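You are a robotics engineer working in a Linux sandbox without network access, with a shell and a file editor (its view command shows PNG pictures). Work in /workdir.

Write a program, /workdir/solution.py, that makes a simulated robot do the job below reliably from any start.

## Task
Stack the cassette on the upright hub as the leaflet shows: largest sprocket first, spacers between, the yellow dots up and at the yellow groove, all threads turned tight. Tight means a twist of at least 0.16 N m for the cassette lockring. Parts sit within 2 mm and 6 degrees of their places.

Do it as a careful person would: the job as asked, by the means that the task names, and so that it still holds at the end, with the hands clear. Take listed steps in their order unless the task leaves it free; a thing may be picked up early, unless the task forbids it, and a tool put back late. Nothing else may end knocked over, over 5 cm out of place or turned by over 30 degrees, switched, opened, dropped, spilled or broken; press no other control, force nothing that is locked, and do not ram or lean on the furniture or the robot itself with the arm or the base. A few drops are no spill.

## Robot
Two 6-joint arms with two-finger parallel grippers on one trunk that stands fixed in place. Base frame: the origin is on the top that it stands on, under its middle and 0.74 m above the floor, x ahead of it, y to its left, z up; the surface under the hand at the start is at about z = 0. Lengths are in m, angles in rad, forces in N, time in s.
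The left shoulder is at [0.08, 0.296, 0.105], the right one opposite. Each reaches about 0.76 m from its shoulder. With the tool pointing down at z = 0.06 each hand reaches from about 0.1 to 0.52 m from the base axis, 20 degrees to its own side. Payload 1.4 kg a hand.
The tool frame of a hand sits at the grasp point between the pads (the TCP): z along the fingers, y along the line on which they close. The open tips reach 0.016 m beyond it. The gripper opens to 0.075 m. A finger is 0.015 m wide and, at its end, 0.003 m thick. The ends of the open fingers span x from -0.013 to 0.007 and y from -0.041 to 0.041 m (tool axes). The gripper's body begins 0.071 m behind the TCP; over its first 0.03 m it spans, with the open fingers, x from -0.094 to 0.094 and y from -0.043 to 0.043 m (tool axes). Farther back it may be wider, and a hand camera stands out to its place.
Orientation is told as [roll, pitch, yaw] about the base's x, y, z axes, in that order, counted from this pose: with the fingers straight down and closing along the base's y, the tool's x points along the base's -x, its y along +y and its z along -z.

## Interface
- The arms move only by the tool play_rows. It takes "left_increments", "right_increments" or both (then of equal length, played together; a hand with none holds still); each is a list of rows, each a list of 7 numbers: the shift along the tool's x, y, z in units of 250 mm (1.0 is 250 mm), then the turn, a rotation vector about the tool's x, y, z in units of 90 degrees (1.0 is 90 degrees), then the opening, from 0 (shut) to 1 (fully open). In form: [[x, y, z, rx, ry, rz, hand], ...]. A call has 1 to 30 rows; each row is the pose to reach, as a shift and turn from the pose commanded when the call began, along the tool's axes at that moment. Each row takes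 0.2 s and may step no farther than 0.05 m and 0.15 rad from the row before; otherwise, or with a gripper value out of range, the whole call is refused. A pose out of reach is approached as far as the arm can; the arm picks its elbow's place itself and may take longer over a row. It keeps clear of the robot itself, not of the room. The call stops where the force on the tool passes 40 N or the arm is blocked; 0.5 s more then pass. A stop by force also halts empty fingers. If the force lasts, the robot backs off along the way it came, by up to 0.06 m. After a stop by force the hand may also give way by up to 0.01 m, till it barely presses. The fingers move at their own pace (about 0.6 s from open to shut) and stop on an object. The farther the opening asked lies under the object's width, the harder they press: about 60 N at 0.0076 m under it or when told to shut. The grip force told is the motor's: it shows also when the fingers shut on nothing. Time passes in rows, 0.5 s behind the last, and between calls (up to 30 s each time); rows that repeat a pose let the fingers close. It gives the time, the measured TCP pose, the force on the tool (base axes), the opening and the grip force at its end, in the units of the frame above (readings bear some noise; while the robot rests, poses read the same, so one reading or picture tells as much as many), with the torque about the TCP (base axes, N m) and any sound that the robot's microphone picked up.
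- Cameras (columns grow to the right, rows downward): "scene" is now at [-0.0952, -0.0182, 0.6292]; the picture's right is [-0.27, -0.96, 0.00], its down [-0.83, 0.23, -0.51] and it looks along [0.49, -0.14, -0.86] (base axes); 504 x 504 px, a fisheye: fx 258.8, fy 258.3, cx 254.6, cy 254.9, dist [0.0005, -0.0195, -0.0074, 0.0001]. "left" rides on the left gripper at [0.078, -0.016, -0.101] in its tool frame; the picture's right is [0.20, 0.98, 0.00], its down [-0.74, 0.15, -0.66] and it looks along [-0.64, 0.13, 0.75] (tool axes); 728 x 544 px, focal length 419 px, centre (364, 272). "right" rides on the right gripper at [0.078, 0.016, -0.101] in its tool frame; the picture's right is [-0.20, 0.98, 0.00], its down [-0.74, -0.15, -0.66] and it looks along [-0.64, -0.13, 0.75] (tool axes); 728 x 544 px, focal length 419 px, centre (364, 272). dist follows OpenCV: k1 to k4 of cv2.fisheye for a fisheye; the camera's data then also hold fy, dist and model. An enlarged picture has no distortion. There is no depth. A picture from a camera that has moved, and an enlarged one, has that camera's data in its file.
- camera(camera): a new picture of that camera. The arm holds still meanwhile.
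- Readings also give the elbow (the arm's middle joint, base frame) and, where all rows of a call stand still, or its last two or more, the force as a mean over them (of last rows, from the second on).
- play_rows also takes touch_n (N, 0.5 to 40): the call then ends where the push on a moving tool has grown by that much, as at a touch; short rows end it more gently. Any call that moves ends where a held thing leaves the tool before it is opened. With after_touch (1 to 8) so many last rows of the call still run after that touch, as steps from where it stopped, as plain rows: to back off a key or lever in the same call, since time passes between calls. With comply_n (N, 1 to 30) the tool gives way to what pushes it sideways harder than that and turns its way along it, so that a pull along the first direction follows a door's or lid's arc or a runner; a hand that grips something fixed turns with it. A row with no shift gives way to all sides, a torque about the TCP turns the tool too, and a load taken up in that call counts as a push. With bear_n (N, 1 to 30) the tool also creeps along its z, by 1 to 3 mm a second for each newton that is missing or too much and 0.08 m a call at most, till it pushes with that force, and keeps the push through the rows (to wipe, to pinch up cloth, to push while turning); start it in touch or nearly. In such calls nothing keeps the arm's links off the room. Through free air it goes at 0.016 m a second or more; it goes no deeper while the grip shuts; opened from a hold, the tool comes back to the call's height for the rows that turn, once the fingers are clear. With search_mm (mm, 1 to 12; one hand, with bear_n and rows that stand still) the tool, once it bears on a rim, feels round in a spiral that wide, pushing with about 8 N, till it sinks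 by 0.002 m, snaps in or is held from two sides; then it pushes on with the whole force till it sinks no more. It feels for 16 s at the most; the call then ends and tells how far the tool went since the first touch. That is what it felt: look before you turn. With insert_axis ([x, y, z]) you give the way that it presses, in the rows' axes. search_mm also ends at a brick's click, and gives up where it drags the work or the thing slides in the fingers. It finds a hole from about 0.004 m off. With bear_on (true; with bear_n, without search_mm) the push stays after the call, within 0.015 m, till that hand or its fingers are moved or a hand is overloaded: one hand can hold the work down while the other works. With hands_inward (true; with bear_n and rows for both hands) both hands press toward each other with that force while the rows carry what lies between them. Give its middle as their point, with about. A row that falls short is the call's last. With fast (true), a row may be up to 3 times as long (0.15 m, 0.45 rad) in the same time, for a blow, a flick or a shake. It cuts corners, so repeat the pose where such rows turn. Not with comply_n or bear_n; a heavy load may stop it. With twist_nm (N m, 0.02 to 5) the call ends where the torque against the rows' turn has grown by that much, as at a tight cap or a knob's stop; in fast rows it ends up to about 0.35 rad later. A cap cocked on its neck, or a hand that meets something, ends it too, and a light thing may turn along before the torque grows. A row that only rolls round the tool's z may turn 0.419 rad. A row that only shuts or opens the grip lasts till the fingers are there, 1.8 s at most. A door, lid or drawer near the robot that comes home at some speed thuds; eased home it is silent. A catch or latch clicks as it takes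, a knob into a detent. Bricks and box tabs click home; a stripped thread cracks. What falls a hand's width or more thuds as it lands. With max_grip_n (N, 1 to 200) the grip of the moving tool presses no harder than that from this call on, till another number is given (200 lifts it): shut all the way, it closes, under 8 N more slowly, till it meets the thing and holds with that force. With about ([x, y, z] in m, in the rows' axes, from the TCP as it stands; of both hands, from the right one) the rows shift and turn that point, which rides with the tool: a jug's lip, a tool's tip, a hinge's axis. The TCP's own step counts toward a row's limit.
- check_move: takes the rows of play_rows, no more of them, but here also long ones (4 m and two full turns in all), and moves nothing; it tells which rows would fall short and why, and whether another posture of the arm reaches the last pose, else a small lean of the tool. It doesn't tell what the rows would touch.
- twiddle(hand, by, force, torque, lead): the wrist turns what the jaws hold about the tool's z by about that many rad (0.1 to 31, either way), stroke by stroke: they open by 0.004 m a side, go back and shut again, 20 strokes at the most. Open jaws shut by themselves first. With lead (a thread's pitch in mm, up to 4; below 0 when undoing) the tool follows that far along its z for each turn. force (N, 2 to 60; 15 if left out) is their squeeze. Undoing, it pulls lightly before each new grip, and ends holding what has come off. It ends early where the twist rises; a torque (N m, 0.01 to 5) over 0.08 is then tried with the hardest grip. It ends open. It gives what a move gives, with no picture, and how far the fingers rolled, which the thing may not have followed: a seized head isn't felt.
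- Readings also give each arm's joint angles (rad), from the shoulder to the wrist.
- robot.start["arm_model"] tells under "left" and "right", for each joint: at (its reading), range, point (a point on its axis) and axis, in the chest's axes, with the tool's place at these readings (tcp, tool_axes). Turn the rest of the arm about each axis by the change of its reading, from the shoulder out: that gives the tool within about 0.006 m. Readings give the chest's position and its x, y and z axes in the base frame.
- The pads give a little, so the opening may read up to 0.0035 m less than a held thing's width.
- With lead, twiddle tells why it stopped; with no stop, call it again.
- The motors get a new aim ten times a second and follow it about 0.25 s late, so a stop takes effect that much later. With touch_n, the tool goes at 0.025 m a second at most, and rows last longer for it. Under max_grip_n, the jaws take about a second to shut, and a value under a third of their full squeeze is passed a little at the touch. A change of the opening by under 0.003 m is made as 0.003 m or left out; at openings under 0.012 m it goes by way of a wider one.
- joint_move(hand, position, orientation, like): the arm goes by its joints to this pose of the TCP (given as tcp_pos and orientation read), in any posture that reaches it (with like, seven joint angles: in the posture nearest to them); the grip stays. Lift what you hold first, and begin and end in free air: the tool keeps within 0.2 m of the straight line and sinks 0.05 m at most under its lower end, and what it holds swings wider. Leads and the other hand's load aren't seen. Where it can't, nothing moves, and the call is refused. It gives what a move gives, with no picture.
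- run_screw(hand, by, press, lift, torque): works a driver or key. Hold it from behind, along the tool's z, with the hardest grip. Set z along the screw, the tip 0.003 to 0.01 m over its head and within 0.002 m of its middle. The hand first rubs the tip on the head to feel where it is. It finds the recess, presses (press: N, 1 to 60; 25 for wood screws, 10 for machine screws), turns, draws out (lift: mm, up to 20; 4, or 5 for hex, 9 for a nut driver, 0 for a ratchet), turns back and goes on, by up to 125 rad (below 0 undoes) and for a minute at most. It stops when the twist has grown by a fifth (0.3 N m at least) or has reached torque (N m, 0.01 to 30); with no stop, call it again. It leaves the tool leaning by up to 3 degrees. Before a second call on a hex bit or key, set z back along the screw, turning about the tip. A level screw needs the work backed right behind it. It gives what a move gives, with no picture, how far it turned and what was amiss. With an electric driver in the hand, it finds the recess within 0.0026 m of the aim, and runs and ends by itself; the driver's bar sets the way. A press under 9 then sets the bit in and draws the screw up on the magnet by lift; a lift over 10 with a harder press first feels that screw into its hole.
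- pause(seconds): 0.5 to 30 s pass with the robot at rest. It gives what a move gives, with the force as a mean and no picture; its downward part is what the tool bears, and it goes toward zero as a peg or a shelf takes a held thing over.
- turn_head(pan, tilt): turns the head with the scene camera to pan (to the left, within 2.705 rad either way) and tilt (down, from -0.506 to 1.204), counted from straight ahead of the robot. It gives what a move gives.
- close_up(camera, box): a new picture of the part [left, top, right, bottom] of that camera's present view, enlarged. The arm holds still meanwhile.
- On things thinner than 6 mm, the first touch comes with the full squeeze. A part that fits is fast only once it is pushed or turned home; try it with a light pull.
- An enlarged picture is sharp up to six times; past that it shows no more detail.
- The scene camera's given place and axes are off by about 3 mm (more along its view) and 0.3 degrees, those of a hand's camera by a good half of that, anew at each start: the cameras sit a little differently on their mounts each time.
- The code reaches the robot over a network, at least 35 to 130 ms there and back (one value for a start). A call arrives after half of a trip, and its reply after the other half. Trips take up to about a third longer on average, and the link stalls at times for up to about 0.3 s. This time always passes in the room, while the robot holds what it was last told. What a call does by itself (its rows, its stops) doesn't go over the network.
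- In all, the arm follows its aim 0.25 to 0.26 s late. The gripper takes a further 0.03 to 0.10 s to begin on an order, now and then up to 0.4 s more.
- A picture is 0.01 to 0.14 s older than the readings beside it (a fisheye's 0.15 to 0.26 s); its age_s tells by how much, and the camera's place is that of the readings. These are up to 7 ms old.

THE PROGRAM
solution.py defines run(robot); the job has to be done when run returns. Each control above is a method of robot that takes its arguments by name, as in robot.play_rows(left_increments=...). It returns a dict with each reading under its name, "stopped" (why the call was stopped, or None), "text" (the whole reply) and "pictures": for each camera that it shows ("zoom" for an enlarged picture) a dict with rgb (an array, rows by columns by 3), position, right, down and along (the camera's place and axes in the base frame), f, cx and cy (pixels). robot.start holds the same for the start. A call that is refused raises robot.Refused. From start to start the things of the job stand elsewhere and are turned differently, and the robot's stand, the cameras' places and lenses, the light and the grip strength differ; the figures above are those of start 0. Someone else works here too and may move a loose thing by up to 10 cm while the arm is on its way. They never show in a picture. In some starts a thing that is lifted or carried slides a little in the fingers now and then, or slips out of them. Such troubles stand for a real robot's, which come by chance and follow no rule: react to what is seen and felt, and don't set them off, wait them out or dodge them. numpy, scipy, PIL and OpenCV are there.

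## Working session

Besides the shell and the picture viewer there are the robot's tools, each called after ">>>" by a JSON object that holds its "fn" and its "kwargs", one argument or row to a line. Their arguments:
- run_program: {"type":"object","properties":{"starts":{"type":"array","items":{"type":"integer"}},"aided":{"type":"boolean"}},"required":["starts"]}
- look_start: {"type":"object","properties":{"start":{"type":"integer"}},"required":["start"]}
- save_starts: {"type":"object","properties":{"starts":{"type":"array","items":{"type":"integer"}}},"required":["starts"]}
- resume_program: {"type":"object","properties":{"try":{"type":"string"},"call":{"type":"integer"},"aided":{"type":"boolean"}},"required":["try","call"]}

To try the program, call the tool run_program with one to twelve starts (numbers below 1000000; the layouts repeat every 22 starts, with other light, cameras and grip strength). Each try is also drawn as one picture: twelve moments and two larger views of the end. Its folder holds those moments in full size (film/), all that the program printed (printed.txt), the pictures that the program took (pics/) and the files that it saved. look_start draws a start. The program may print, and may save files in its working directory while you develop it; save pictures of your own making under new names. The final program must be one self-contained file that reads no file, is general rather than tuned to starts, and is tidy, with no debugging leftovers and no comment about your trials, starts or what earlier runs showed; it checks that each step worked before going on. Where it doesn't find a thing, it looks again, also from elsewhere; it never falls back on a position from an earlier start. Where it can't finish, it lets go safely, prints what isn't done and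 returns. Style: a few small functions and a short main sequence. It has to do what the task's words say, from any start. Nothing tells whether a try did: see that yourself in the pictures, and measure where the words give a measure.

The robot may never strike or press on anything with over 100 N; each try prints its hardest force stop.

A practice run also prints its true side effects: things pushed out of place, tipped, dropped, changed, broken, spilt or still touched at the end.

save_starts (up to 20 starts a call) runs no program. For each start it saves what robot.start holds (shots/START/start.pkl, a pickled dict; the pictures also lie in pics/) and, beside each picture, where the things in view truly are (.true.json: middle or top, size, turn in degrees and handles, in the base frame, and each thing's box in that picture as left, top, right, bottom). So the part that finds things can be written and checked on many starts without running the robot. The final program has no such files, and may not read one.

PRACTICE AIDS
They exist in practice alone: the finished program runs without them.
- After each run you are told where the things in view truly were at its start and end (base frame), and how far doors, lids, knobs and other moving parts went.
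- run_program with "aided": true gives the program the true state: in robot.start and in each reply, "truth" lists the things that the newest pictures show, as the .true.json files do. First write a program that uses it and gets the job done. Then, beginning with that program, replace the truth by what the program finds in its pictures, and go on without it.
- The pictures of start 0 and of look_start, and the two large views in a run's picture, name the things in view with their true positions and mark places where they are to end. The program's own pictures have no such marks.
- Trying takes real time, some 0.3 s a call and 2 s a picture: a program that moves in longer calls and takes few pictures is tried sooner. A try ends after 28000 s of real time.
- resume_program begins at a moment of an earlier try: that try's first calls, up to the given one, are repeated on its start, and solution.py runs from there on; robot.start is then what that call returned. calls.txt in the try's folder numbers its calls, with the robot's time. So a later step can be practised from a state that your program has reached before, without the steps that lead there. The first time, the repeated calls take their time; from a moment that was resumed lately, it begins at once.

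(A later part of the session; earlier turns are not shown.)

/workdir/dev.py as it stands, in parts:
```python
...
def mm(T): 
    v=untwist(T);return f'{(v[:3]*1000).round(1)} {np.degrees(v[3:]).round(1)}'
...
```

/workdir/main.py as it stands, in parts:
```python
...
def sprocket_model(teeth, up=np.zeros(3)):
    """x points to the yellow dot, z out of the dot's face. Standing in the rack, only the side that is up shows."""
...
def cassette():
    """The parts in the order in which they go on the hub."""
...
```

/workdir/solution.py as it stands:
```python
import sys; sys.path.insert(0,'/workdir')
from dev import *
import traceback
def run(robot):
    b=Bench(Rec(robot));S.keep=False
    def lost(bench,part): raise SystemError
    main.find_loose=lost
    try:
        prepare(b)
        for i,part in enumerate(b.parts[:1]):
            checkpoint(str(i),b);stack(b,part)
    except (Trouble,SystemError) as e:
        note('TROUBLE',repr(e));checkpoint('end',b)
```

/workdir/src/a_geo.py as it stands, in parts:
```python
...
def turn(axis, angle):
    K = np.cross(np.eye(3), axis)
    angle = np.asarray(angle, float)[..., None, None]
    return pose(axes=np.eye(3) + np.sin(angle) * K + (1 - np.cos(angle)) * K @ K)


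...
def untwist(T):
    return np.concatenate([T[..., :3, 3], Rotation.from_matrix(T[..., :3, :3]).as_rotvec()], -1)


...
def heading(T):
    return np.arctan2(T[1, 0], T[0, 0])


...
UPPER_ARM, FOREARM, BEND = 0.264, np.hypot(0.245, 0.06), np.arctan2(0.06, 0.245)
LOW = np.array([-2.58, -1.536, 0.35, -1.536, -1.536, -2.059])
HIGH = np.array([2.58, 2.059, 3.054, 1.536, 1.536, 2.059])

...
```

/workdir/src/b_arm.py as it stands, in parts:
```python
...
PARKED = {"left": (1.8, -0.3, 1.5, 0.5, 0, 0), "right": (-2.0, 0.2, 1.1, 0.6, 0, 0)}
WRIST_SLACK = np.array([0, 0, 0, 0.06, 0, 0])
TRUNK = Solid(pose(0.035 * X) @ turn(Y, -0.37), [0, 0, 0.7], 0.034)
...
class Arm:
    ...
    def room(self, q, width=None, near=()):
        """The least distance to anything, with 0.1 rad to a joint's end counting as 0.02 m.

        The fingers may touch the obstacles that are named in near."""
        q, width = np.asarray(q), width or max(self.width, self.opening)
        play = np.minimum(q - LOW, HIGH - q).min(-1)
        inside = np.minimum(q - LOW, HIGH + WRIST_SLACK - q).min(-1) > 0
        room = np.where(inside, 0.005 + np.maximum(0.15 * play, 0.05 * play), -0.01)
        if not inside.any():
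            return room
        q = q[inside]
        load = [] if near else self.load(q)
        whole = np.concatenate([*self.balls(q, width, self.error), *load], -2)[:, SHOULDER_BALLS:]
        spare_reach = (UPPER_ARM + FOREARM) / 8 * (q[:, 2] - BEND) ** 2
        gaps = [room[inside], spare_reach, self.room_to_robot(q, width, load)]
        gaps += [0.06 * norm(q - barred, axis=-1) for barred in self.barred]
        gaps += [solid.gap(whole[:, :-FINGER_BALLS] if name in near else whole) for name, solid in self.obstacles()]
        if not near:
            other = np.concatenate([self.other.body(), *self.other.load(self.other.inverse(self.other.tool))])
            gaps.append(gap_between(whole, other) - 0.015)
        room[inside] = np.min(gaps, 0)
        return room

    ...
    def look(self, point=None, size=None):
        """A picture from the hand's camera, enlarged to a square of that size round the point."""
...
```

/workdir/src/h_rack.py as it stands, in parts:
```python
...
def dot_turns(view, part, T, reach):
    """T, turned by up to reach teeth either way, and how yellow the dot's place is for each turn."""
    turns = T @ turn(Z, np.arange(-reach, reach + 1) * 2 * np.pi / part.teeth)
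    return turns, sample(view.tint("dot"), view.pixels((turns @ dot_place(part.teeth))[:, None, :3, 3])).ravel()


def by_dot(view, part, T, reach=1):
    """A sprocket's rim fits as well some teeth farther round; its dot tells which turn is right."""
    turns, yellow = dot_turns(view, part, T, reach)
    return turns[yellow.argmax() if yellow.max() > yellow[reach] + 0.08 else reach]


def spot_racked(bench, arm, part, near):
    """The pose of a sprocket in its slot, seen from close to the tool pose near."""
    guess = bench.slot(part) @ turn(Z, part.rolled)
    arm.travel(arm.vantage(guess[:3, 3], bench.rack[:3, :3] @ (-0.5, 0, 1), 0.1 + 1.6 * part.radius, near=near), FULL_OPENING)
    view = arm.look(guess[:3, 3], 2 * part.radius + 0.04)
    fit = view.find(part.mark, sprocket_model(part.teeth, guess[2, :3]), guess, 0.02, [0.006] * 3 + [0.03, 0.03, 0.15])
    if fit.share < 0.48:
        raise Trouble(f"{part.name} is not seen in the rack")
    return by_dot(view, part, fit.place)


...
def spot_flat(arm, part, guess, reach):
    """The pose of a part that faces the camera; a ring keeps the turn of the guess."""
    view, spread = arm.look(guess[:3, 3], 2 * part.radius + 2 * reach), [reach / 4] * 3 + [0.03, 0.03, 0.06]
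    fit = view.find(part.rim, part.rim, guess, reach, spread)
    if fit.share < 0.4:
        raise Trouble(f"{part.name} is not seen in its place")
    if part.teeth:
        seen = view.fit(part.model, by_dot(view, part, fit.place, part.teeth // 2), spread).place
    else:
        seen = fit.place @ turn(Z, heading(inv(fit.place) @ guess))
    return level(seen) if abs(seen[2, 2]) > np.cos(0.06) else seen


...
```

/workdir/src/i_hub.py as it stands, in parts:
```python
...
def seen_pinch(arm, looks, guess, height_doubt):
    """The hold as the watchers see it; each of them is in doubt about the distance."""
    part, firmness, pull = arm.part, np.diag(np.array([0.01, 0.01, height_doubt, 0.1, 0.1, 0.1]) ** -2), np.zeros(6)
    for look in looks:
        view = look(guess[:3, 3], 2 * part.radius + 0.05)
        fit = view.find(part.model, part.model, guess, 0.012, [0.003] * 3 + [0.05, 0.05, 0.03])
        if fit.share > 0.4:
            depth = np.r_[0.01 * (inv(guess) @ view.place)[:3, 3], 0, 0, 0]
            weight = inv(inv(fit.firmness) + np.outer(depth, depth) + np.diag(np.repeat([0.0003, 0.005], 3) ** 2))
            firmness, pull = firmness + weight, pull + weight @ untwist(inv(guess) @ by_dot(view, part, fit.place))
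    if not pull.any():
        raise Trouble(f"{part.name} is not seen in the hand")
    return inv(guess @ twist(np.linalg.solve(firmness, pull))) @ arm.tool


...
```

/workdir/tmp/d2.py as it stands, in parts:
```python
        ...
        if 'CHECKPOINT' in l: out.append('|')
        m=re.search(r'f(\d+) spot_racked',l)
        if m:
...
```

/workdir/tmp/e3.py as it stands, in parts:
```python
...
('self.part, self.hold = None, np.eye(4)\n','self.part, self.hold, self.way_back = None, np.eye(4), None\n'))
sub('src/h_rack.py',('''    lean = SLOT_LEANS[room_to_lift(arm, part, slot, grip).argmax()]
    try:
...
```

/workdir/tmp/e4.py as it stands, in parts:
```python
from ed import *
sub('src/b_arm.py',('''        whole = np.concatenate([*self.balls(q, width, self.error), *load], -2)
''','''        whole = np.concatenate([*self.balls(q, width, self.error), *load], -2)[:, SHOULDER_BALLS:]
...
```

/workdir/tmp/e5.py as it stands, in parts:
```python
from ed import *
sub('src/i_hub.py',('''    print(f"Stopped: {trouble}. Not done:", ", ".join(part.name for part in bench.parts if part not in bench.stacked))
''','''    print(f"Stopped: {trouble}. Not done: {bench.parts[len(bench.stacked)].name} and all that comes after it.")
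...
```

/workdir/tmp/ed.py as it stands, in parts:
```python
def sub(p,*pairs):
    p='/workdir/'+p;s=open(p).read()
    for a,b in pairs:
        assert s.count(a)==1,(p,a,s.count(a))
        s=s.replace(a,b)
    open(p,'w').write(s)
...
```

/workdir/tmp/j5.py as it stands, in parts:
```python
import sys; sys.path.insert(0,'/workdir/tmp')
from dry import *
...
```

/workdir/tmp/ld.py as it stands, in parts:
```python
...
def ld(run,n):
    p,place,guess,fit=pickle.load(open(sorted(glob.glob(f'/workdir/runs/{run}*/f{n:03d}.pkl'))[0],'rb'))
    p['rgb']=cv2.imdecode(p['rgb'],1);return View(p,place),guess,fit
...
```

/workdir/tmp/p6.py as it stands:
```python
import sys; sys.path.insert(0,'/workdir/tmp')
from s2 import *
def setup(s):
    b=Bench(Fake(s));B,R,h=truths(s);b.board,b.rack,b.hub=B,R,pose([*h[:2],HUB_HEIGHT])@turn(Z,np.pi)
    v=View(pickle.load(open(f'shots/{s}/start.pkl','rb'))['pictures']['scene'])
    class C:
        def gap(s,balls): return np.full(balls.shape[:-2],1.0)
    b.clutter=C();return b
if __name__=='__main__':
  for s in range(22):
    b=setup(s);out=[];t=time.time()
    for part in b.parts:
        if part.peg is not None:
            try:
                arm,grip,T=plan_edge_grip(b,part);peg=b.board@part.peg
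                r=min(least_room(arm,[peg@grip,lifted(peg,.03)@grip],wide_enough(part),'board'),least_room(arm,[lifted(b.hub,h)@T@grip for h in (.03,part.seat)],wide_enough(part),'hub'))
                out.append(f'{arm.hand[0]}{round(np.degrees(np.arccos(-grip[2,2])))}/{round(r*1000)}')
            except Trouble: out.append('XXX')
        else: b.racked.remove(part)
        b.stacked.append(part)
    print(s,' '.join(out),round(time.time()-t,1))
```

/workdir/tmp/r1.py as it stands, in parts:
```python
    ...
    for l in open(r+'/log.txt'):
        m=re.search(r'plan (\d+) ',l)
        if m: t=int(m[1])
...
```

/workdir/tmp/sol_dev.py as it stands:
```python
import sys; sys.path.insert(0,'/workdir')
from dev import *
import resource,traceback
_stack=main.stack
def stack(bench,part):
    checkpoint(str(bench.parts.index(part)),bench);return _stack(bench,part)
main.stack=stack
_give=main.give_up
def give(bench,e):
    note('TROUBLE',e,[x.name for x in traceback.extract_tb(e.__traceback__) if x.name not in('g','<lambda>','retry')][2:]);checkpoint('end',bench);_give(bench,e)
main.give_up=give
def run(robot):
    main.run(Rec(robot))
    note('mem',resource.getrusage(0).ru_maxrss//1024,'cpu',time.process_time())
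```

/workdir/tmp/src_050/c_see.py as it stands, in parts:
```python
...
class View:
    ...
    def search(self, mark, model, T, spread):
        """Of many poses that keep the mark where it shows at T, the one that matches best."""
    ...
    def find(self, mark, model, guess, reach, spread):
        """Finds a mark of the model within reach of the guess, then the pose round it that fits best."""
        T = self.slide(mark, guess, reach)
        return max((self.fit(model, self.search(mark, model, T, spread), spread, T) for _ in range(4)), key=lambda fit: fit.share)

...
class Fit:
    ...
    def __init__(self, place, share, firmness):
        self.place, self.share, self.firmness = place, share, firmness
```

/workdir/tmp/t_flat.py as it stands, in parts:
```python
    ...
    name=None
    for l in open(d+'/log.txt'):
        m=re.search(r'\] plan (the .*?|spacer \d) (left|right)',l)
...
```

```bash
cd /workdir && cat tmp/ed.py && python3 - <<'E'
import sys; sys.path.insert(0,'tmp')
from ed import *
sub('src/a_geo.py',
("""LOW = np.array([-2.58, -1.536, 0.35, -1.536, -1.536, -2.059])
HIGH = np.array([2.58, 2.059, 3.054, 1.536, 1.536, 2.059])""",
"""LOW = np.array([-2.58, -1.536, 0.35, -1.476, -1.45, -2.059])
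HIGH = np.array([2.58, 2.059, 3.054, 1.536, 1.45, 2.059])"""))
sub('src/b_arm.py',
("WRIST_SLACK = np.array([0, 0, 0, 0.06, 0, 0])","WRIST_SLACK = np.array([0, 0, 0, 0.06, 0.086, 0])"),
("""        play = np.minimum(q - LOW, HIGH - q).min(-1)
        inside = np.minimum(q - LOW, HIGH + WRIST_SLACK - q).min(-1) > 0
        room = np.where(inside, 0.005 + np.maximum(0.15 * play, 0.05 * play), -0.01)""",
"""        play = np.minimum(q - LOW, HIGH - q)
        inside = (play + WRIST_SLACK).min(-1) > 0
        room = np.where(inside, 0.005 + np.maximum(0.15 * play, 0.05 * play).min(-1), -0.01)"""))
sub('src/h_rack.py',
('''def by_dot(view, part, T, reach=1):
    """A sprocket's rim fits as well some teeth farther round; its dot tells which turn is right."""
    turns, yellow = dot_turns(view, part, T, reach)
''','''def by_dot(view, part, T, guess, reach):
    """A sprocket's rim fits as well some teeth farther round; its dot tells which turn is right, or else the guess."""
    pitch = 2 * np.pi / part.teeth
    turns, yellow = dot_turns(view, part, T @ turn(Z, pitch * np.rint(heading(inv(T) @ guess) / pitch)), reach)
'''),
('''    view = arm.look(guess[:3, 3], 2 * part.radius + 0.04)
    fit = view.find(part.mark, sprocket_model(part.teeth, guess[2, :3]), guess, 0.02, [0.006] * 3 + [0.03, 0.03, 0.15])
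''','''    view, model = arm.look(guess[:3, 3], 2 * part.radius + 0.04), sprocket_model(part.teeth, guess[2, :3])
    fit = best_fit(view.find(mark, model, guess, 0.02, [0.006] * 3 + [0.03, 0.03, 0.15]) for mark in (part.mark, model[:1]))
'''),
("return by_dot(view, part, fit.place)","return by_dot(view, part, fit.place, guess, 2)"),
("by_dot(view, part, fit.place, part.teeth // 2)","by_dot(view, part, fit.place, guess, part.teeth // 2)"))
sub('src/i_hub.py',("by_dot(view, part, fit.place))","by_dot(view, part, fit.place, guess, 2))"),
("view.find(part.model, part.model, guess, 0.012, [0.003] * 3 + [0.05, 0.05, 0.03])","view.find(part.model, part.model, guess, 0.02, [0.003] * 3 + [0.05, 0.05, 0.04])"))
sub('src/c_see.py',
("return max((self.fit(model, self.search(mark, model, T, spread), spread, T) for _ in range(4)), key=lambda fit: fit.share)",
 "return best_fit(self.fit(model, self.search(mark, model, T, spread), spread, T) for _ in range(4))"),
("""        self.place, self.share, self.firmness = place, share, firmness
""","""        self.place, self.share, self.firmness = place, share, firmness


def best_fit(fits):
    return max(fits, key=lambda fit: fit.share)
"""))
E
python3 build.py; cat > tmp/t_rack.py <<'E'
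import sys; sys.path.insert(0,'/workdir/tmp')
from ld import *
import re,os
from multiprocessing import Pool
def job(a):
    r,n,teeth=a
    v,guess,old=ld(r,n);part=[p for p in cassette() if p.teeth==teeth][0]
    model=sprocket_model(teeth,guess[2,:3]);o=[]
    for mark in (part.mark,model[:1]):
        f=v.find(mark,model,guess,0.02,[0.006]*3+[.03,.03,.15]);T=by_dot(v,part,f.place,guess,2)
        o.append((f.share,T))
    return r,n,teeth,o,guess
jobs=[]
for r in sorted(glob.glob('/workdir/runs/045_*')):
    t=None
    for l in open(r+'/log.txt'):
        m=re.search(r'plan (\d+) ',l)
        if m: t=int(m.group(1))
        m=re.search(r'f(\d+) spot_racked',l)
        if m: jobs.append((os.path.basename(r),int(m.group(1)),t))
with Pool(2) as p: R=p.map(job,jobs)
print(len(R))
for r,n,t,o,g in R:
    d=untwist(inv(o[0][1])@o[1][1])
    if min(o[0][0],o[1][0])<0.55 or norm(d[:3])>0.0015 or abs(d[5])>0.04: print(r,n,t,round(o[0][0],2),round(o[1][0],2),mm(inv(g)@o[0][1]),mm(inv(g)@o[1][1]))
E
time OMP_NUM_THREADS=1 python3 tmp/t_rack.py
```

```text
def sub(p,*pairs):
    p='/workdir/'+p;s=open(p).read()
    for a,b in pairs:
        assert s.count(a)==1,(p,a,s.count(a))
        s=s.replace(a,b)
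    open(p,'w').write(s)
def between(p,a,b,new):
    p='/workdir/'+p;s=open(p).read();i=s.index(a);j=s.index(b,i) if b else len(s)
    open(p,'w').write(s[:i]+new+s[j:])
118
045_start252 72 16 0.52 0.54 [ 1.3 -0.4  2.8] [-0.1  0.6  0.3] [ 1.3 -0.4  2.7] [-0.2  0.5  0.3]
real	0m57.366s
user	1m43.723s
sys	0m7.075s
```

```bash
cd /workdir
(OMP_NUM_THREADS=1 python3 tmp/dry.py -1 0 1 2 3 4 5 6 7 8 9 10 > tmp/d1.txt 2>&1 &  OMP_NUM_THREADS=1 python3 tmp/dry.py -1 11 12 13 14 15 16 17 18 19 20 21 > tmp/d2.txt 2>&1; wait); cat tmp/d1.txt tmp/d2.txt | cut -c1-250
```

```text
Still running in the background as job /tmp/bash_jobs.1000/5b6295e0f097 (pid 12028).
```

```bash
cd /workdir && cat tmp/d1.txt tmp/d2.txt | cut -c1-250
```

```text
0  l r l r l r l r l r l r l r r r l r r lock r 90 lean30 rows 3533 45s
1  ~r r ~r r ~~l r ~l r ~l r ~l r ~l r r r r r r lock r 100 lean25 rows 3929 42s
2  l r l r l r l r l r l r l r l r r r r lock r 80 lean25 rows 3471 68s
3  l r ~l r ~l r l r l r l r l r r r r r r lock r 100 lean25 rows 3558 58s
4  ~~~~~l r ~l r ~l r ~lH r l r l r l r r r r r r lock r 100 lean25 rows 3675 56s
5  ~l r ~l r ~l r l r l r l r l r r r r r r lock r 110 lean25 rows 3604 54s
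6  ~l r ~l r l r l r l r l r l r r r r r r lock r 110 lean25 rows 3513 49s
7  ~l r ~l r ~l r ~l r ~l r ~l r ~l r r r r r r lock r 100 lean25 rows 3792 61s
8  ~l r ~l r ~l r ~l r l r ~l r ~l r r r r r r lock r 110 lean25 rows 3702 55s
9  l l l l l r l r l r l r l r l r l r l lock r 70 lean35 rows 3674 76s
10  ~l r ~l r ~l r ~l r ~l r ~l r ~l r r r r r r lock r 100 lean25 rows 3662 50s
11  ~~r r ~l r ~l r ~l r ~l r l r l r r r r r r lock r 100 lean25 rows 3814 35s
12  l r l r l r l r l r l r l r r r r r r lock r 110 lean25 rows 3468 28s
13  ~r r l r l r l r l r l r l r l r r r r lock r 110 lean25 rows 3515 30s
14  ~l r ~l r l r l r l r l r l r r r r r r lock r 110 lean25 rows 3523 48s
15  ~~r r ~l r ~~r r ~l r ~l r ~l r ~l r r r r r r lock r 100 lean25 rows 4094 61s
16  r r r r r r r r ~~l r ~~lH r ~~l r r r r r r lock r 100 lean25 rows 3618 62s
17  l r ~l r l r l r l r ~l r ~l r r r r r r lock r 100 lean30 rows 3635 55s
18  ~~l r ~l r ~l r ~l r ~l r ~l r ~l r r r r r r lock r 100 lean25 rows 3877 60s
19  ~l r ~l r ~l r l r l r l r l r r r r r r lock r 110 lean25 rows 3602 52s
20  l r ~l r l r l r ~l r l r l r l r l r r lock r 100 lean30 rows 3620 54s
21  ~l r ~l r ~l r ~l r ~l r ~l r ~l r l r r r r lock r 110 lean25 rows 3798 56s
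```

```bash
cd /workdir && cp tmp/sol_dev.py solution.py
```

```text
(no output)
```

>>> {"fn": "run_program", "kwargs": {
  "starts": [312,317,319,321,323,324,326,331,332,333]
}}

```text
start 312: the program ran to its end; ended at 1754 s after 918 calls; force stops 0; side effects: none; picture: runs/063_start312/film.png
truly, at the start (base frame, m): thirty six tooth sprocket middle [0.39, -0.043, 0.086], turned 59.0 degrees; sprocket spacer middle [0.343, -0.355, 0.027], turned -92.0 degrees; thirty two tooth sprocket middle [0.357, -0.023, 0.078], turned 59.0 degrees; sprocket spacer middle [0.34, -0.427, 0.027], turned -92.0 degrees; twenty eight tooth sprocket middle [0.324, -0.003, 0.07], turned 59.0 degrees; sprocket spacer middle [0.337, -0.499, 0.027], turned -92.0 degrees; twenty four tooth sprocket middle [0.291, 0.016, 0.062], turned 59.0 degrees; sprocket spacer middle [0.334, -0.571, 0.027], turned -92.0 degrees; twenty one tooth sprocket middle [0.258, 0.036, 0.056], turned 59.0 degrees; sprocket spacer middle [0.332, -0.643, 0.027], turned -92.0 degrees; eighteen tooth sprocket middle [0.225, 0.056, 0.05], turned 59.0 degrees; sprocket spacer middle [0.272, -0.388, 0.027], turned -92.0 degrees; sixteen tooth sprocket middle [0.193, 0.075, 0.046], turned 59.0 degrees; sprocket spacer middle [0.269, -0.46, 0.027], turned -92.0 degrees; fourteen tooth sprocket middle [0.191, -0.361, 0.025], turned -92.0 degrees; sprocket spacer middle [0.266, -0.532, 0.027], turned -92.0 degrees
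truly, at the end (base frame, m): thirty six tooth sprocket middle [0.31, -0.185, 0.126], turned -90.0 degrees; thirty two tooth sprocket middle [0.31, -0.185, 0.13], turned -90.0 degrees; twenty eight tooth sprocket middle [0.31, -0.185, 0.134], turned -90.0 degrees; twenty four tooth sprocket middle [0.31, -0.185, 0.138], turned -90.0 degrees; sprocket spacer middle [0.31, -0.185, 0.155], turned -41.0 degrees; twenty one tooth sprocket middle [0.31, -0.185, 0.142], turned -90.0 degrees; sprocket spacer middle [0.31, -0.185, 0.159], turned -59.0 degrees; eighteen tooth sprocket middle [0.31, -0.185, 0.145], turned -90.0 degrees; sixteen tooth sprocket middle [0.31, -0.185, 0.149], turned -90.0 degrees; fourteen tooth sprocket middle [0.31, -0.185, 0.153], turned -90.0 degrees; twelve tooth sprocket middle [0.31, -0.185, 0.157], turned -90.0 degrees; eleven tooth sprocket middle [0.31, -0.185, 0.161], turned -90.0 degrees; cassette lockring middle [0.31, -0.185, 0.163], turned 50.0 degrees
The cassette is stacked and the lockring is tight.

start 317: the program ran to its end; ended at 1470 s after 704 calls; force stops 0; side effects: none; picture: runs/063_start317/film.png
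truly, at the start (base frame, m): thirty six tooth sprocket middle [0.506, 0.307, 0.086], turned 90.0 degrees; sprocket spacer middle [0.358, -0.055, 0.027], turned -91.0 degrees; thirty two tooth sprocket middle [0.467, 0.307, 0.078], turned 90.0 degrees; sprocket spacer middle [0.356, -0.127, 0.027], turned -91.0 degrees; twenty eight tooth sprocket middle [0.429, 0.307, 0.07], turned 90.0 degrees; sprocket spacer middle [0.354, -0.199, 0.027], turned -91.0 degrees; twenty four tooth sprocket middle [0.391, 0.307, 0.062], turned 90.0 degrees; sprocket spacer middle [0.352, -0.271, 0.027], turned -91.0 degrees; twenty one tooth sprocket middle [0.352, 0.308, 0.056], turned 90.0 degrees; sprocket spacer middle [0.351, -0.343, 0.027], turned -91.0 degrees; eighteen tooth sprocket middle [0.314, 0.308, 0.05], turned 90.0 degrees; sprocket spacer middle [0.287, -0.089, 0.027], turned -91.0 degrees; sixteen tooth sprocket middle [0.276, 0.308, 0.046], turned 90.0 degrees; sprocket spacer middle [0.285, -0.161, 0.027], turned -91.0 degrees; fourteen tooth sprocket middle [0.206, -0.063, 0.025], turned -91.0 degrees; sprocket spacer middle [0.283, -0.233, 0.027], turned -91.0 degrees
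truly, at the end (base frame, m): thirty six tooth sprocket middle [0.31, 0.115, 0.126], turned -90.0 degrees; thirty two tooth sprocket middle [0.31, 0.115, 0.13], turned -90.0 degrees; twenty eight tooth sprocket middle [0.31, 0.115, 0.134], turned -91.0 degrees; twenty four tooth sprocket middle [0.31, 0.115, 0.138], turned -90.0 degrees; twenty one tooth sprocket middle [0.31, 0.115, 0.142], turned -90.0 degrees; eleven tooth sprocket middle [0.195, -0.239, 0.025], turned -91.0 degrees; cassette lockring middle [0.199, -0.322, 0.025], turned -92.0 degrees; spacer board middle [0.275, -0.196, 0.015], turned -91.0 degrees; cassette leaflet middle [0.538, -0.095, 0.133], turned -86.0 degrees; lock collar middle [0.3, -0.608, 0.032], turned -17.0 degrees
Stopped: the 11 tooth sprocket is not seen in its place. Not done: the 11 tooth sprocket and all that comes after it.

start 319: the program ran to its end; ended at 1675 s after 849 calls; force stops 0; side effects: none; picture: runs/063_start319/film.png
truly, at the start (base frame, m): thirty six tooth sprocket middle [0.378, 0.181, 0.086], turned 95.0 degrees; sprocket spacer middle [0.393, -0.164, 0.027], turned -91.0 degrees; thirty two tooth sprocket middle [0.34, 0.178, 0.078], turned 95.0 degrees; sprocket spacer middle [0.392, -0.236, 0.027], turned -91.0 degrees; twenty eight tooth sprocket middle [0.301, 0.175, 0.07], turned 95.0 degrees; sprocket spacer middle [0.391, -0.308, 0.027], turned -91.0 degrees; twenty four tooth sprocket middle [0.263, 0.172, 0.062], turned 95.0 degrees; sprocket spacer middle [0.39, -0.38, 0.027], turned -91.0 degrees; twenty one tooth sprocket middle [0.224, 0.168, 0.056], turned 95.0 degrees; sprocket spacer middle [0.389, -0.452, 0.027], turned -91.0 degrees; eighteen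 tooth sprocket middle [0.187, 0.165, 0.05], turned 95.0 degrees; sixteen tooth sprocket middle [0.149, 0.162, 0.046], turned 95.0 degrees; fourteen tooth sprocket middle [0.241, -0.174, 0.025], turned -91.0 degrees; sprocket spacer middle [0.32, -0.343, 0.027], turned -91.0 degrees; twelve tooth sprocket middle [0.24, -0.264, 0.025], turned -91.0 degrees; sprocket spacer middle [0.319, -0.415, 0.027], turned -91.0 degrees
truly, at the end (base frame, m): thirty six tooth sprocket middle [0.26, -0.035, 0.126], turned -90.0 degrees; thirty two tooth sprocket middle [0.26, -0.035, 0.13], turned -90.0 degrees; twenty eight tooth sprocket middle [0.26, -0.035, 0.134], turned -90.0 degrees; twenty four tooth sprocket middle [0.26, -0.035, 0.138], turned -90.0 degrees; sprocket spacer middle [0.26, -0.035, 0.155], turned -58.0 degrees; twenty one tooth sprocket middle [0.26, -0.035, 0.142], turned -90.0 degrees; sprocket spacer middle [0.26, -0.035, 0.159], turned -18.0 degrees; eighteen tooth sprocket middle [0.26, -0.035, 0.145], turned -90.0 degrees; sixteen tooth sprocket middle [0.26, -0.035, 0.149], turned -90.0 degrees; fourteen tooth sprocket middle [0.26, -0.035, 0.153], turned -90.0 degrees; twelve tooth sprocket middle [0.26, -0.035, 0.157], turned -90.0 degrees; eleven tooth sprocket middle [0.26, -0.035, 0.161], turned -90.0 degrees; cassette lockring middle [0.26, -0.035, 0.163], turned 61.0 degrees
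The cassette is stacked and the lockring is tight.

start 321: the program ran to its end; ended at 1840 s after 954 calls; force stops 0; side effects: none; picture: runs/063_start321/film.png
truly, at the start (base frame, m): thirty six tooth sprocket middle [0.468, 0.111, 0.086], turned 71.0 degrees; thirty two tooth sprocket middle [0.432, 0.123, 0.078], turned 71.0 degrees; sprocket spacer middle [0.342, -0.309, 0.027], turned -79.0 degrees; twenty eight tooth sprocket middle [0.396, 0.136, 0.07], turned 71.0 degrees; sprocket spacer middle [0.355, -0.38, 0.027], turned -79.0 degrees; twenty four tooth sprocket middle [0.36, 0.149, 0.062], turned 71.0 degrees; sprocket spacer middle [0.369, -0.45, 0.027], turned -79.0 degrees; twenty one tooth sprocket middle [0.323, 0.162, 0.056], turned 71.0 degrees; sprocket spacer middle [0.383, -0.521, 0.027], turned -79.0 degrees; eighteen tooth sprocket middle [0.287, 0.174, 0.05], turned 71.0 degrees; sprocket spacer middle [0.266, -0.287, 0.027], turned -79.0 degrees; sixteen tooth sprocket middle [0.251, 0.187, 0.046], turned 71.0 degrees; sprocket spacer middle [0.28, -0.358, 0.027], turned -79.0 degrees; fourteen tooth sprocket middle [0.181, -0.279, 0.025], turned -79.0 degrees; sprocket spacer middle [0.294, -0.428, 0.027], turned -79.0 degrees; twelve tooth sprocket middle [0.198, -0.368, 0.025], turned -79.0 degrees
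truly, at the end (base frame, m): thirty six tooth sprocket middle [0.31, -0.085, 0.126], turned -91.0 degrees; thirty two tooth sprocket middle [0.31, -0.085, 0.13], turned -90.0 degrees; twenty eight tooth sprocket middle [0.31, -0.085, 0.134], turned -90.0 degrees; twenty four tooth sprocket middle [0.31, -0.085, 0.138], turned -91.0 degrees; sprocket spacer middle [0.31, -0.085, 0.155], turned -20.0 degrees; twenty one tooth sprocket middle [0.31, -0.085, 0.142], turned -91.0 degrees; sprocket spacer middle [0.31, -0.085, 0.159], turned -21.0 degrees; eighteen tooth sprocket middle [0.31, -0.085, 0.145], turned -91.0 degrees; sixteen tooth sprocket middle [0.31, -0.085, 0.149], turned -90.0 degrees; fourteen tooth sprocket middle [0.31, -0.085, 0.153], turned -90.0 degrees; twelve tooth sprocket middle [0.31, -0.085, 0.157], turned -90.0 degrees; eleven tooth sprocket middle [0.31, -0.085, 0.161], turned -90.0 degrees; cassette lockring middle [0.31, -0.085, 0.163], turned 68.0 degrees
The cassette is stacked and the lockring is tight.

start 323: the program crashed; ended at 674 s after 294 calls; force stops 0; side effects: none; picture: runs/063_start323/film.png
truly, at the start (base frame, m): thirty six tooth sprocket middle [0.35, 0.157, 0.086], turned 108.0 degrees; sprocket spacer middle [0.379, -0.174, 0.027], turned -92.0 degrees; thirty two tooth sprocket middle [0.314, 0.145, 0.078], turned 108.0 degrees; sprocket spacer middle [0.376, -0.246, 0.027], turned -92.0 degrees; twenty eight tooth sprocket middle [0.277, 0.133, 0.07], turned 109.0 degrees; sprocket spacer middle [0.373, -0.318, 0.027], turned -92.0 degrees; twenty four tooth sprocket middle [0.241, 0.121, 0.062], turned 108.0 degrees; sprocket spacer middle [0.371, -0.39, 0.027], turned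 -92.0 degrees; twenty one tooth sprocket middle [0.204, 0.109, 0.056], turned 108.0 degrees; sprocket spacer middle [0.368, -0.462, 0.027], turned -92.0 degrees; eighteen tooth sprocket middle [0.168, 0.097, 0.05], turned 108.0 degrees; sixteen tooth sprocket middle [0.132, 0.085, 0.046], turned 108.0 degrees; sprocket spacer middle [0.305, -0.279, 0.027], turned -92.0 degrees; fourteen tooth sprocket middle [0.227, -0.18, 0.025], turned -92.0 degrees; sprocket spacer middle [0.302, -0.351, 0.027], turned -92.0 degrees; twelve tooth sprocket middle [0.223, -0.27, 0.025], turned -92.0 degrees
truly, at the end (base frame, m): thirty six tooth sprocket middle [0.26, -0.035, 0.126], turned -90.0 degrees; sprocket spacer middle [0.379, -0.174, 0.027], turned -92.0 degrees; thirty two tooth sprocket middle [0.26, -0.035, 0.13], turned -90.0 degrees; twenty eight tooth sprocket middle [0.26, -0.035, 0.134], turned -90.0 degrees; twenty four tooth sprocket middle [0.26, -0.035, 0.138], turned -90.0 degrees; twenty one tooth sprocket middle [0.204, 0.108, 0.057], turned 109.0 degrees; eighteen tooth sprocket middle [0.168, 0.096, 0.051], turned 109.0 degrees; fourteen tooth sprocket middle [0.227, -0.18, 0.025], turned -92.0 degrees; twelve tooth sprocket middle [0.223, -0.27, 0.025], turned -92.0 degrees; eleven tooth sprocket middle [0.22, -0.355, 0.026], turned -92.0 degrees; cassette lockring middle [0.217, -0.44, 0.025], turned -92.0 degrees; sprocket board middle [0.24, 0.121, 0.014], turned -71.0 degrees; spacer board middle [0.293, -0.315, 0.015], turned -92.0 degrees; cassette leaflet middle [0.55, -0.147, 0.133], turned -85.0 degrees; amber reflector middle [0.3, 0.373, 0.039], turned -90.0 degrees
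Traceback (most recent call last):
  File "solution.py", line 13, in run
    main.run(Rec(robot))
    ~~~~~~~~^^^^^^^^^^^^
  File "/workdir/main.py", line 1698, in run
    stack(bench, part)
    ~~~~~^^^^^^^^^^^^^
  File "solution.py", line 6, in stack
    checkpoint(str(bench.parts.index(part)),bench);return _stack(bench,part)
                                                          ~~~~~~^^^^^^^^^^^^
  File "/workdir/main.py", line 1662, in stack
    put_on(bench, fetch(bench, part))
    ~~~~~~^^^^^^^^^^^^^^^^^^^^^^^^^^^
  File "/workdir/main.py", line 1637, in put_on
    retry(2 if part.peg is None else 6, lambda: step(bench, arm), lambda: lift_off(bench, arm))
    ~~~~~^^^^^^^^^^^^^^^^^^^^^^^^^^^^^^^^^^^^^^^^^^^^^^^^^^^^^^^^^^^^^^^^^^^^^^^^^^^^^^^^^^^^^^
  File "/workdir/main.py", line 30, in retry
    return step()
  File "/workdir/main.py", line 1637, in <lambda>
    retry(2 if part.peg is None else 6, lambda: step(bench, arm), lambda: lift_off(bench, arm))
                                                ~~~~^^^^^^^^^^^^
  File "/workdir/main.py", line 1384, in put_on_pinched
    arm.hold = seen_pinch(arm, looks, arm.held, 0.003)
               ~~~~~~~~~~^^^^^^^^^^^^^^^^^^^^^^^^^^^^^
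  File "/workdir/dev.py", line 66, in g
    t=time.time();r=f(*a,**k)
                    ~^^^^^^^^
  File "/workdir/main.py", line 1367, in seen_pinch
    view = look(guess[:3, 3], 2 * part.radius + 0.05)
                                  ^^^^^^^^^^^
AttributeError: 'NoneType' object has no attribute 'radius'

start 324: the program ran to its end; ended at 489 s after 299 calls; force stops 0; side effects: none; picture: runs/063_start324/film.png
truly, at the start (base frame, m): thirty six tooth sprocket middle [0.382, -0.173, 0.086], turned 102.0 degrees; thirty two tooth sprocket middle [0.345, -0.181, 0.078], turned 102.0 degrees; twenty eight tooth sprocket middle [0.307, -0.189, 0.07], turned 102.0 degrees; twenty four tooth sprocket middle [0.27, -0.197, 0.062], turned 102.0 degrees; twenty one tooth sprocket middle [0.232, -0.206, 0.056], turned 102.0 degrees; eighteen tooth sprocket middle [0.195, -0.214, 0.05], turned 102.0 degrees; sixteen tooth sprocket middle [0.158, -0.222, 0.046], turned 102.0 degrees; fourteen tooth sprocket middle [0.129, -0.539, 0.025], turned -115.0 degrees; twelve tooth sprocket middle [0.091, -0.621, 0.025], turned -115.0 degrees; eleven tooth sprocket middle [0.055, -0.698, 0.026], turned -115.0 degrees; cassette lockring middle [0.02, -0.775, 0.025], turned -115.0 degrees; pedal leaflet middle [0.549, 0.275, 0.133], turned -90.0 degrees; sprocket board middle [0.269, -0.197, 0.014], turned -78.0 degrees; red pedal body middle [0.375, 0.525, 0.06], turned -90.0 degrees; left pedal board middle [0.28, 0.525, 0.021], turned -90.0 degrees; red pedal body middle [0.375, 0.025, 0.06], turned -90.0 degrees
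truly, at the end (base frame, m): thirty six tooth sprocket middle [0.26, -0.435, 0.126], turned -90.0 degrees; thirty two tooth sprocket middle [0.473, -0.349, 0.001], turned -41.0 degrees; twenty eight tooth sprocket middle [0.307, -0.189, 0.07], turned 102.0 degrees; twenty four tooth sprocket middle [0.27, -0.197, 0.062], turned 102.0 degrees; twenty one tooth sprocket middle [0.232, -0.206, 0.057], turned 102.0 degrees; eighteen tooth sprocket middle [0.195, -0.214, 0.051], turned 102.0 degrees; sixteen tooth sprocket middle [0.158, -0.222, 0.047], turned 102.0 degrees; fourteen tooth sprocket middle [0.129, -0.539, 0.025], turned -115.0 degrees; twelve tooth sprocket middle [0.091, -0.621, 0.025], turned -115.0 degrees; sprocket spacer middle [0.102, -0.791, 0.027], turned -115.0 degrees; eleven tooth sprocket middle [0.055, -0.698, 0.026], turned -115.0 degrees; cassette lockring middle [0.02, -0.775, 0.025], turned -115.0 degrees; sprocket board middle [0.269, -0.197, 0.014], turned -78.0 degrees; red pedal body middle [0.375, 0.025, 0.06], turned -90.0 degrees; cassette leaflet middle [0.491, -0.65, 0.133], turned -105.0 degrees; bronze sleeve middle [0.3, 0.025, 0.053], turned -90.0 degrees
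Stopped: the fingers have missed the 32 tooth sprocket. Not done: the 32 tooth sprocket and all that comes after it.

start 326: the program ran to its end; ended at 1677 s after 859 calls; force stops 0; side effects: none; picture: runs/063_start326/film.png
truly, at the start (base frame, m): thirty six tooth sprocket middle [0.452, -0.024, 0.086], turned 93.0 degrees; sprocket spacer middle [0.319, -0.333, 0.027], turned -85.0 degrees; thirty two tooth sprocket middle [0.414, -0.026, 0.078], turned 93.0 degrees; sprocket spacer middle [0.325, -0.405, 0.027], turned -85.0 degrees; twenty eight tooth sprocket middle [0.376, -0.028, 0.07], turned 93.0 degrees; sprocket spacer middle [0.331, -0.476, 0.027], turned -85.0 degrees; twenty four tooth sprocket middle [0.338, -0.03, 0.062], turned 93.0 degrees; sprocket spacer middle [0.337, -0.548, 0.027], turned -85.0 degrees; twenty one tooth sprocket middle [0.299, -0.032, 0.056], turned 93.0 degrees; sprocket spacer middle [0.344, -0.62, 0.027], turned -85.0 degrees; eighteen tooth sprocket middle [0.261, -0.034, 0.05], turned 93.0 degrees; sprocket spacer middle [0.252, -0.375, 0.027], turned -85.0 degrees; sixteen tooth sprocket middle [0.223, -0.036, 0.046], turned 93.0 degrees; sprocket spacer middle [0.258, -0.447, 0.027], turned -85.0 degrees; fourteen tooth sprocket middle [0.169, -0.358, 0.025], turned -85.0 degrees; sprocket spacer middle [0.265, -0.518, 0.027], turned -85.0 degrees
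truly, at the end (base frame, m): thirty six tooth sprocket middle [0.31, -0.185, 0.126], turned -90.0 degrees; thirty two tooth sprocket middle [0.31, -0.185, 0.13], turned -90.0 degrees; twenty eight tooth sprocket middle [0.31, -0.185, 0.134], turned -90.0 degrees; twenty four tooth sprocket middle [0.31, -0.185, 0.138], turned -90.0 degrees; sprocket spacer middle [0.31, -0.185, 0.155], turned -91.0 degrees; twenty one tooth sprocket middle [0.31, -0.185, 0.142], turned -90.0 degrees; sprocket spacer middle [0.31, -0.185, 0.159], turned -42.0 degrees; eighteen tooth sprocket middle [0.31, -0.185, 0.145], turned -90.0 degrees; sixteen tooth sprocket middle [0.31, -0.185, 0.149], turned -90.0 degrees; fourteen tooth sprocket middle [0.31, -0.185, 0.153], turned -90.0 degrees; twelve tooth sprocket middle [0.31, -0.185, 0.157], turned -90.0 degrees; eleven tooth sprocket middle [0.31, -0.185, 0.161], turned -90.0 degrees; cassette lockring middle [0.31, -0.185, 0.163], turned 49.0 degrees
The cassette is stacked and the lockring is tight.

start 331: the program ran to its end; ended at 430 s after 255 calls; force stops 0; side effects: none; picture: runs/063_start331/film.png
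truly, at the start (base frame, m): thirty six tooth sprocket middle [0.319, -0.04, 0.086], turned 94.0 degrees; thirty two tooth sprocket middle [0.281, -0.043, 0.078], turned 94.0 degrees; twenty eight tooth sprocket middle [0.243, -0.046, 0.07], turned 94.0 degrees; sprocket spacer middle [0.35, -0.448, 0.027], turned -81.0 degrees; twenty four tooth sprocket middle [0.204, -0.049, 0.062], turned 94.0 degrees; twenty one tooth sprocket middle [0.166, -0.052, 0.056], turned 94.0 degrees; sprocket spacer middle [0.372, -0.59, 0.027], turned -81.0 degrees; eighteen tooth sprocket middle [0.128, -0.055, 0.05], turned 94.0 degrees; sixteen tooth sprocket middle [0.09, -0.058, 0.046], turned 94.0 degrees; sprocket spacer middle [0.276, -0.423, 0.027], turned -81.0 degrees; fourteen tooth sprocket middle [0.18, -0.34, 0.025], turned -81.0 degrees; sprocket spacer middle [0.286, -0.494, 0.027], turned -81.0 degrees; sprocket spacer middle [0.297, -0.565, 0.027], turned -81.0 degrees; eleven tooth sprocket middle [0.206, -0.513, 0.026], turned -81.0 degrees; cassette lockring middle [0.219, -0.597, 0.025], turned -81.0 degrees; red pedal body middle [0.425, 0.275, 0.06], turned -90.0 degrees
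truly, at the end (base frame, m): thirty six tooth sprocket middle [0.31, -0.185, 0.126], turned -90.0 degrees; thirty two tooth sprocket middle [0.319, -0.07, 0.026], turned -170.0 degrees; twenty eight tooth sprocket middle [0.241, -0.045, 0.07], turned 95.0 degrees; twenty four tooth sprocket middle [0.205, -0.048, 0.062], turned 95.0 degrees; fourteen tooth sprocket middle [0.18, -0.34, 0.025], turned -81.0 degrees; twelve tooth sprocket middle [0.194, -0.429, 0.025], turned -81.0 degrees; eleven tooth sprocket middle [0.206, -0.513, 0.026], turned -81.0 degrees; cassette lockring middle [0.219, -0.597, 0.025], turned -81.0 degrees; sprocket board middle [0.203, -0.048, 0.014], turned -85.0 degrees; amber reflector middle [0.35, 0.223, 0.039], turned -90.0 degrees; bronze sleeve middle [0.35, 0.275, 0.053], turned -90.0 degrees; right pedal board middle [0.33, 0.275, 0.021], turned -90.0 degrees; cassette leaflet middle [0.579, -0.205, 0.133], turned -78.0 degrees; red pedal body middle [0.425, 0.275, 0.06], turned -90.0 degrees; spacer board middle [0.271, -0.46, 0.015], turned -81.0 degrees
Stopped: the 32 tooth sprocket is not seen in the rack. Not done: the 32 tooth sprocket and all that comes after it.

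start 332: the program ran to its end; ended at 1654 s after 838 calls; force stops 0; side effects: none; picture: runs/063_start332/film.png
truly, at the start (base frame, m): thirty six tooth sprocket middle [0.444, 0.132, 0.086], turned 73.0 degrees; sprocket spacer middle [0.383, -0.167, 0.027], turned -100.0 degrees; thirty two tooth sprocket middle [0.407, 0.143, 0.078], turned 73.0 degrees; sprocket spacer middle [0.371, -0.238, 0.027], turned -100.0 degrees; twenty eight tooth sprocket middle [0.371, 0.154, 0.07], turned 73.0 degrees; sprocket spacer middle [0.359, -0.309, 0.027], turned -100.0 degrees; twenty four tooth sprocket middle [0.334, 0.165, 0.062], turned 73.0 degrees; sprocket spacer middle [0.346, -0.38, 0.027], turned -100.0 degrees; twenty one tooth sprocket middle [0.297, 0.177, 0.056], turned 73.0 degrees; sprocket spacer middle [0.334, -0.451, 0.027], turned -100.0 degrees; eighteen tooth sprocket middle [0.261, 0.188, 0.05], turned 73.0 degrees; sixteen tooth sprocket middle [0.224, 0.199, 0.046], turned 73.0 degrees; fourteen tooth sprocket middle [0.232, -0.153, 0.025], turned -100.0 degrees; twelve tooth sprocket middle [0.216, -0.241, 0.025], turned -100.0 degrees; eleven tooth sprocket middle [0.202, -0.325, 0.026], turned -100.0 degrees; amber reflector middle [0.35, 0.423, 0.039], turned -90.0 degrees
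truly, at the end (base frame, m): thirty six tooth sprocket middle [0.31, 0.015, 0.126], turned -90.0 degrees; thirty two tooth sprocket middle [0.31, 0.015, 0.13], turned -90.0 degrees; twenty eight tooth sprocket middle [0.31, 0.015, 0.134], turned -91.0 degrees; twenty four tooth sprocket middle [0.31, 0.015, 0.138], turned -91.0 degrees; sprocket spacer middle [0.31, 0.015, 0.155], turned -52.0 degrees; twenty one tooth sprocket middle [0.31, 0.015, 0.142], turned -91.0 degrees; sprocket spacer middle [0.31, 0.015, 0.158], turned -22.0 degrees; eighteen tooth sprocket middle [0.31, 0.015, 0.145], turned -91.0 degrees; sixteen tooth sprocket middle [0.31, 0.015, 0.149], turned -90.0 degrees; fourteen tooth sprocket middle [0.31, 0.015, 0.153], turned -90.0 degrees; twelve tooth sprocket middle [0.31, 0.015, 0.157], turned -90.0 degrees; eleven tooth sprocket middle [0.31, 0.015, 0.161], turned -90.0 degrees; cassette lockring middle [0.31, 0.015, 0.163], turned 58.0 degrees
The cassette is stacked and the lockring is tight.

start 333: the program ran to its end; ended at 1620 s after 787 calls; force stops 0; side effects: none; picture: runs/063_start333/film.png
truly, at the start (base frame, m): thirty six tooth sprocket middle [0.368, 0.136, 0.086], turned 73.0 degrees; sprocket spacer middle [0.386, -0.167, 0.027], turned -92.0 degrees; thirty two tooth sprocket middle [0.331, 0.147, 0.078], turned 73.0 degrees; sprocket spacer middle [0.384, -0.239, 0.027], turned -92.0 degrees; twenty eight tooth sprocket middle [0.295, 0.159, 0.07], turned 73.0 degrees; sprocket spacer middle [0.381, -0.311, 0.027], turned -92.0 degrees; twenty four tooth sprocket middle [0.258, 0.17, 0.062], turned 73.0 degrees; sprocket spacer middle [0.379, -0.383, 0.027], turned -92.0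 degrees; twenty one tooth sprocket middle [0.221, 0.181, 0.056], turned 73.0 degrees; sprocket spacer middle [0.377, -0.455, 0.027], turned -92.0 degrees; eighteen tooth sprocket middle [0.185, 0.192, 0.05], turned 73.0 degrees; sixteen tooth sprocket middle [0.148, 0.203, 0.046], turned 73.0 degrees; sprocket spacer middle [0.313, -0.273, 0.027], turned -92.0 degrees; fourteen tooth sprocket middle [0.234, -0.174, 0.025], turned -92.0 degrees; twelve tooth sprocket middle [0.231, -0.264, 0.025], turned -92.0 degrees; sprocket spacer middle [0.308, -0.417, 0.027], turned -92.0 degrees
truly, at the end (base frame, m): thirty six tooth sprocket middle [0.26, -0.035, 0.126], turned -90.0 degrees; thirty two tooth sprocket middle [0.26, -0.035, 0.13], turned -90.0 degrees; twenty eight tooth sprocket middle [0.26, -0.035, 0.134], turned -90.0 degrees; twenty four tooth sprocket middle [0.26, -0.035, 0.138], turned -90.0 degrees; sprocket spacer middle [0.26, -0.035, 0.155], turned -30.0 degrees; twenty one tooth sprocket middle [0.26, -0.035, 0.142], turned -90.0 degrees; sprocket spacer middle [0.26, -0.035, 0.159], turned -59.0 degrees; eighteen tooth sprocket middle [0.26, -0.035, 0.145], turned -90.0 degrees; sixteen tooth sprocket middle [0.26, -0.035, 0.149], turned -90.0 degrees; fourteen tooth sprocket middle [0.26, -0.035, 0.153], turned -90.0 degrees; twelve tooth sprocket middle [0.26, -0.035, 0.157], turned -90.0 degrees; eleven tooth sprocket middle [0.26, -0.035, 0.161], turned -90.0 degrees; cassette lockring middle [0.26, -0.035, 0.163], turned 72.0 degrees
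The cassette is stacked and the lockring is tight.
```

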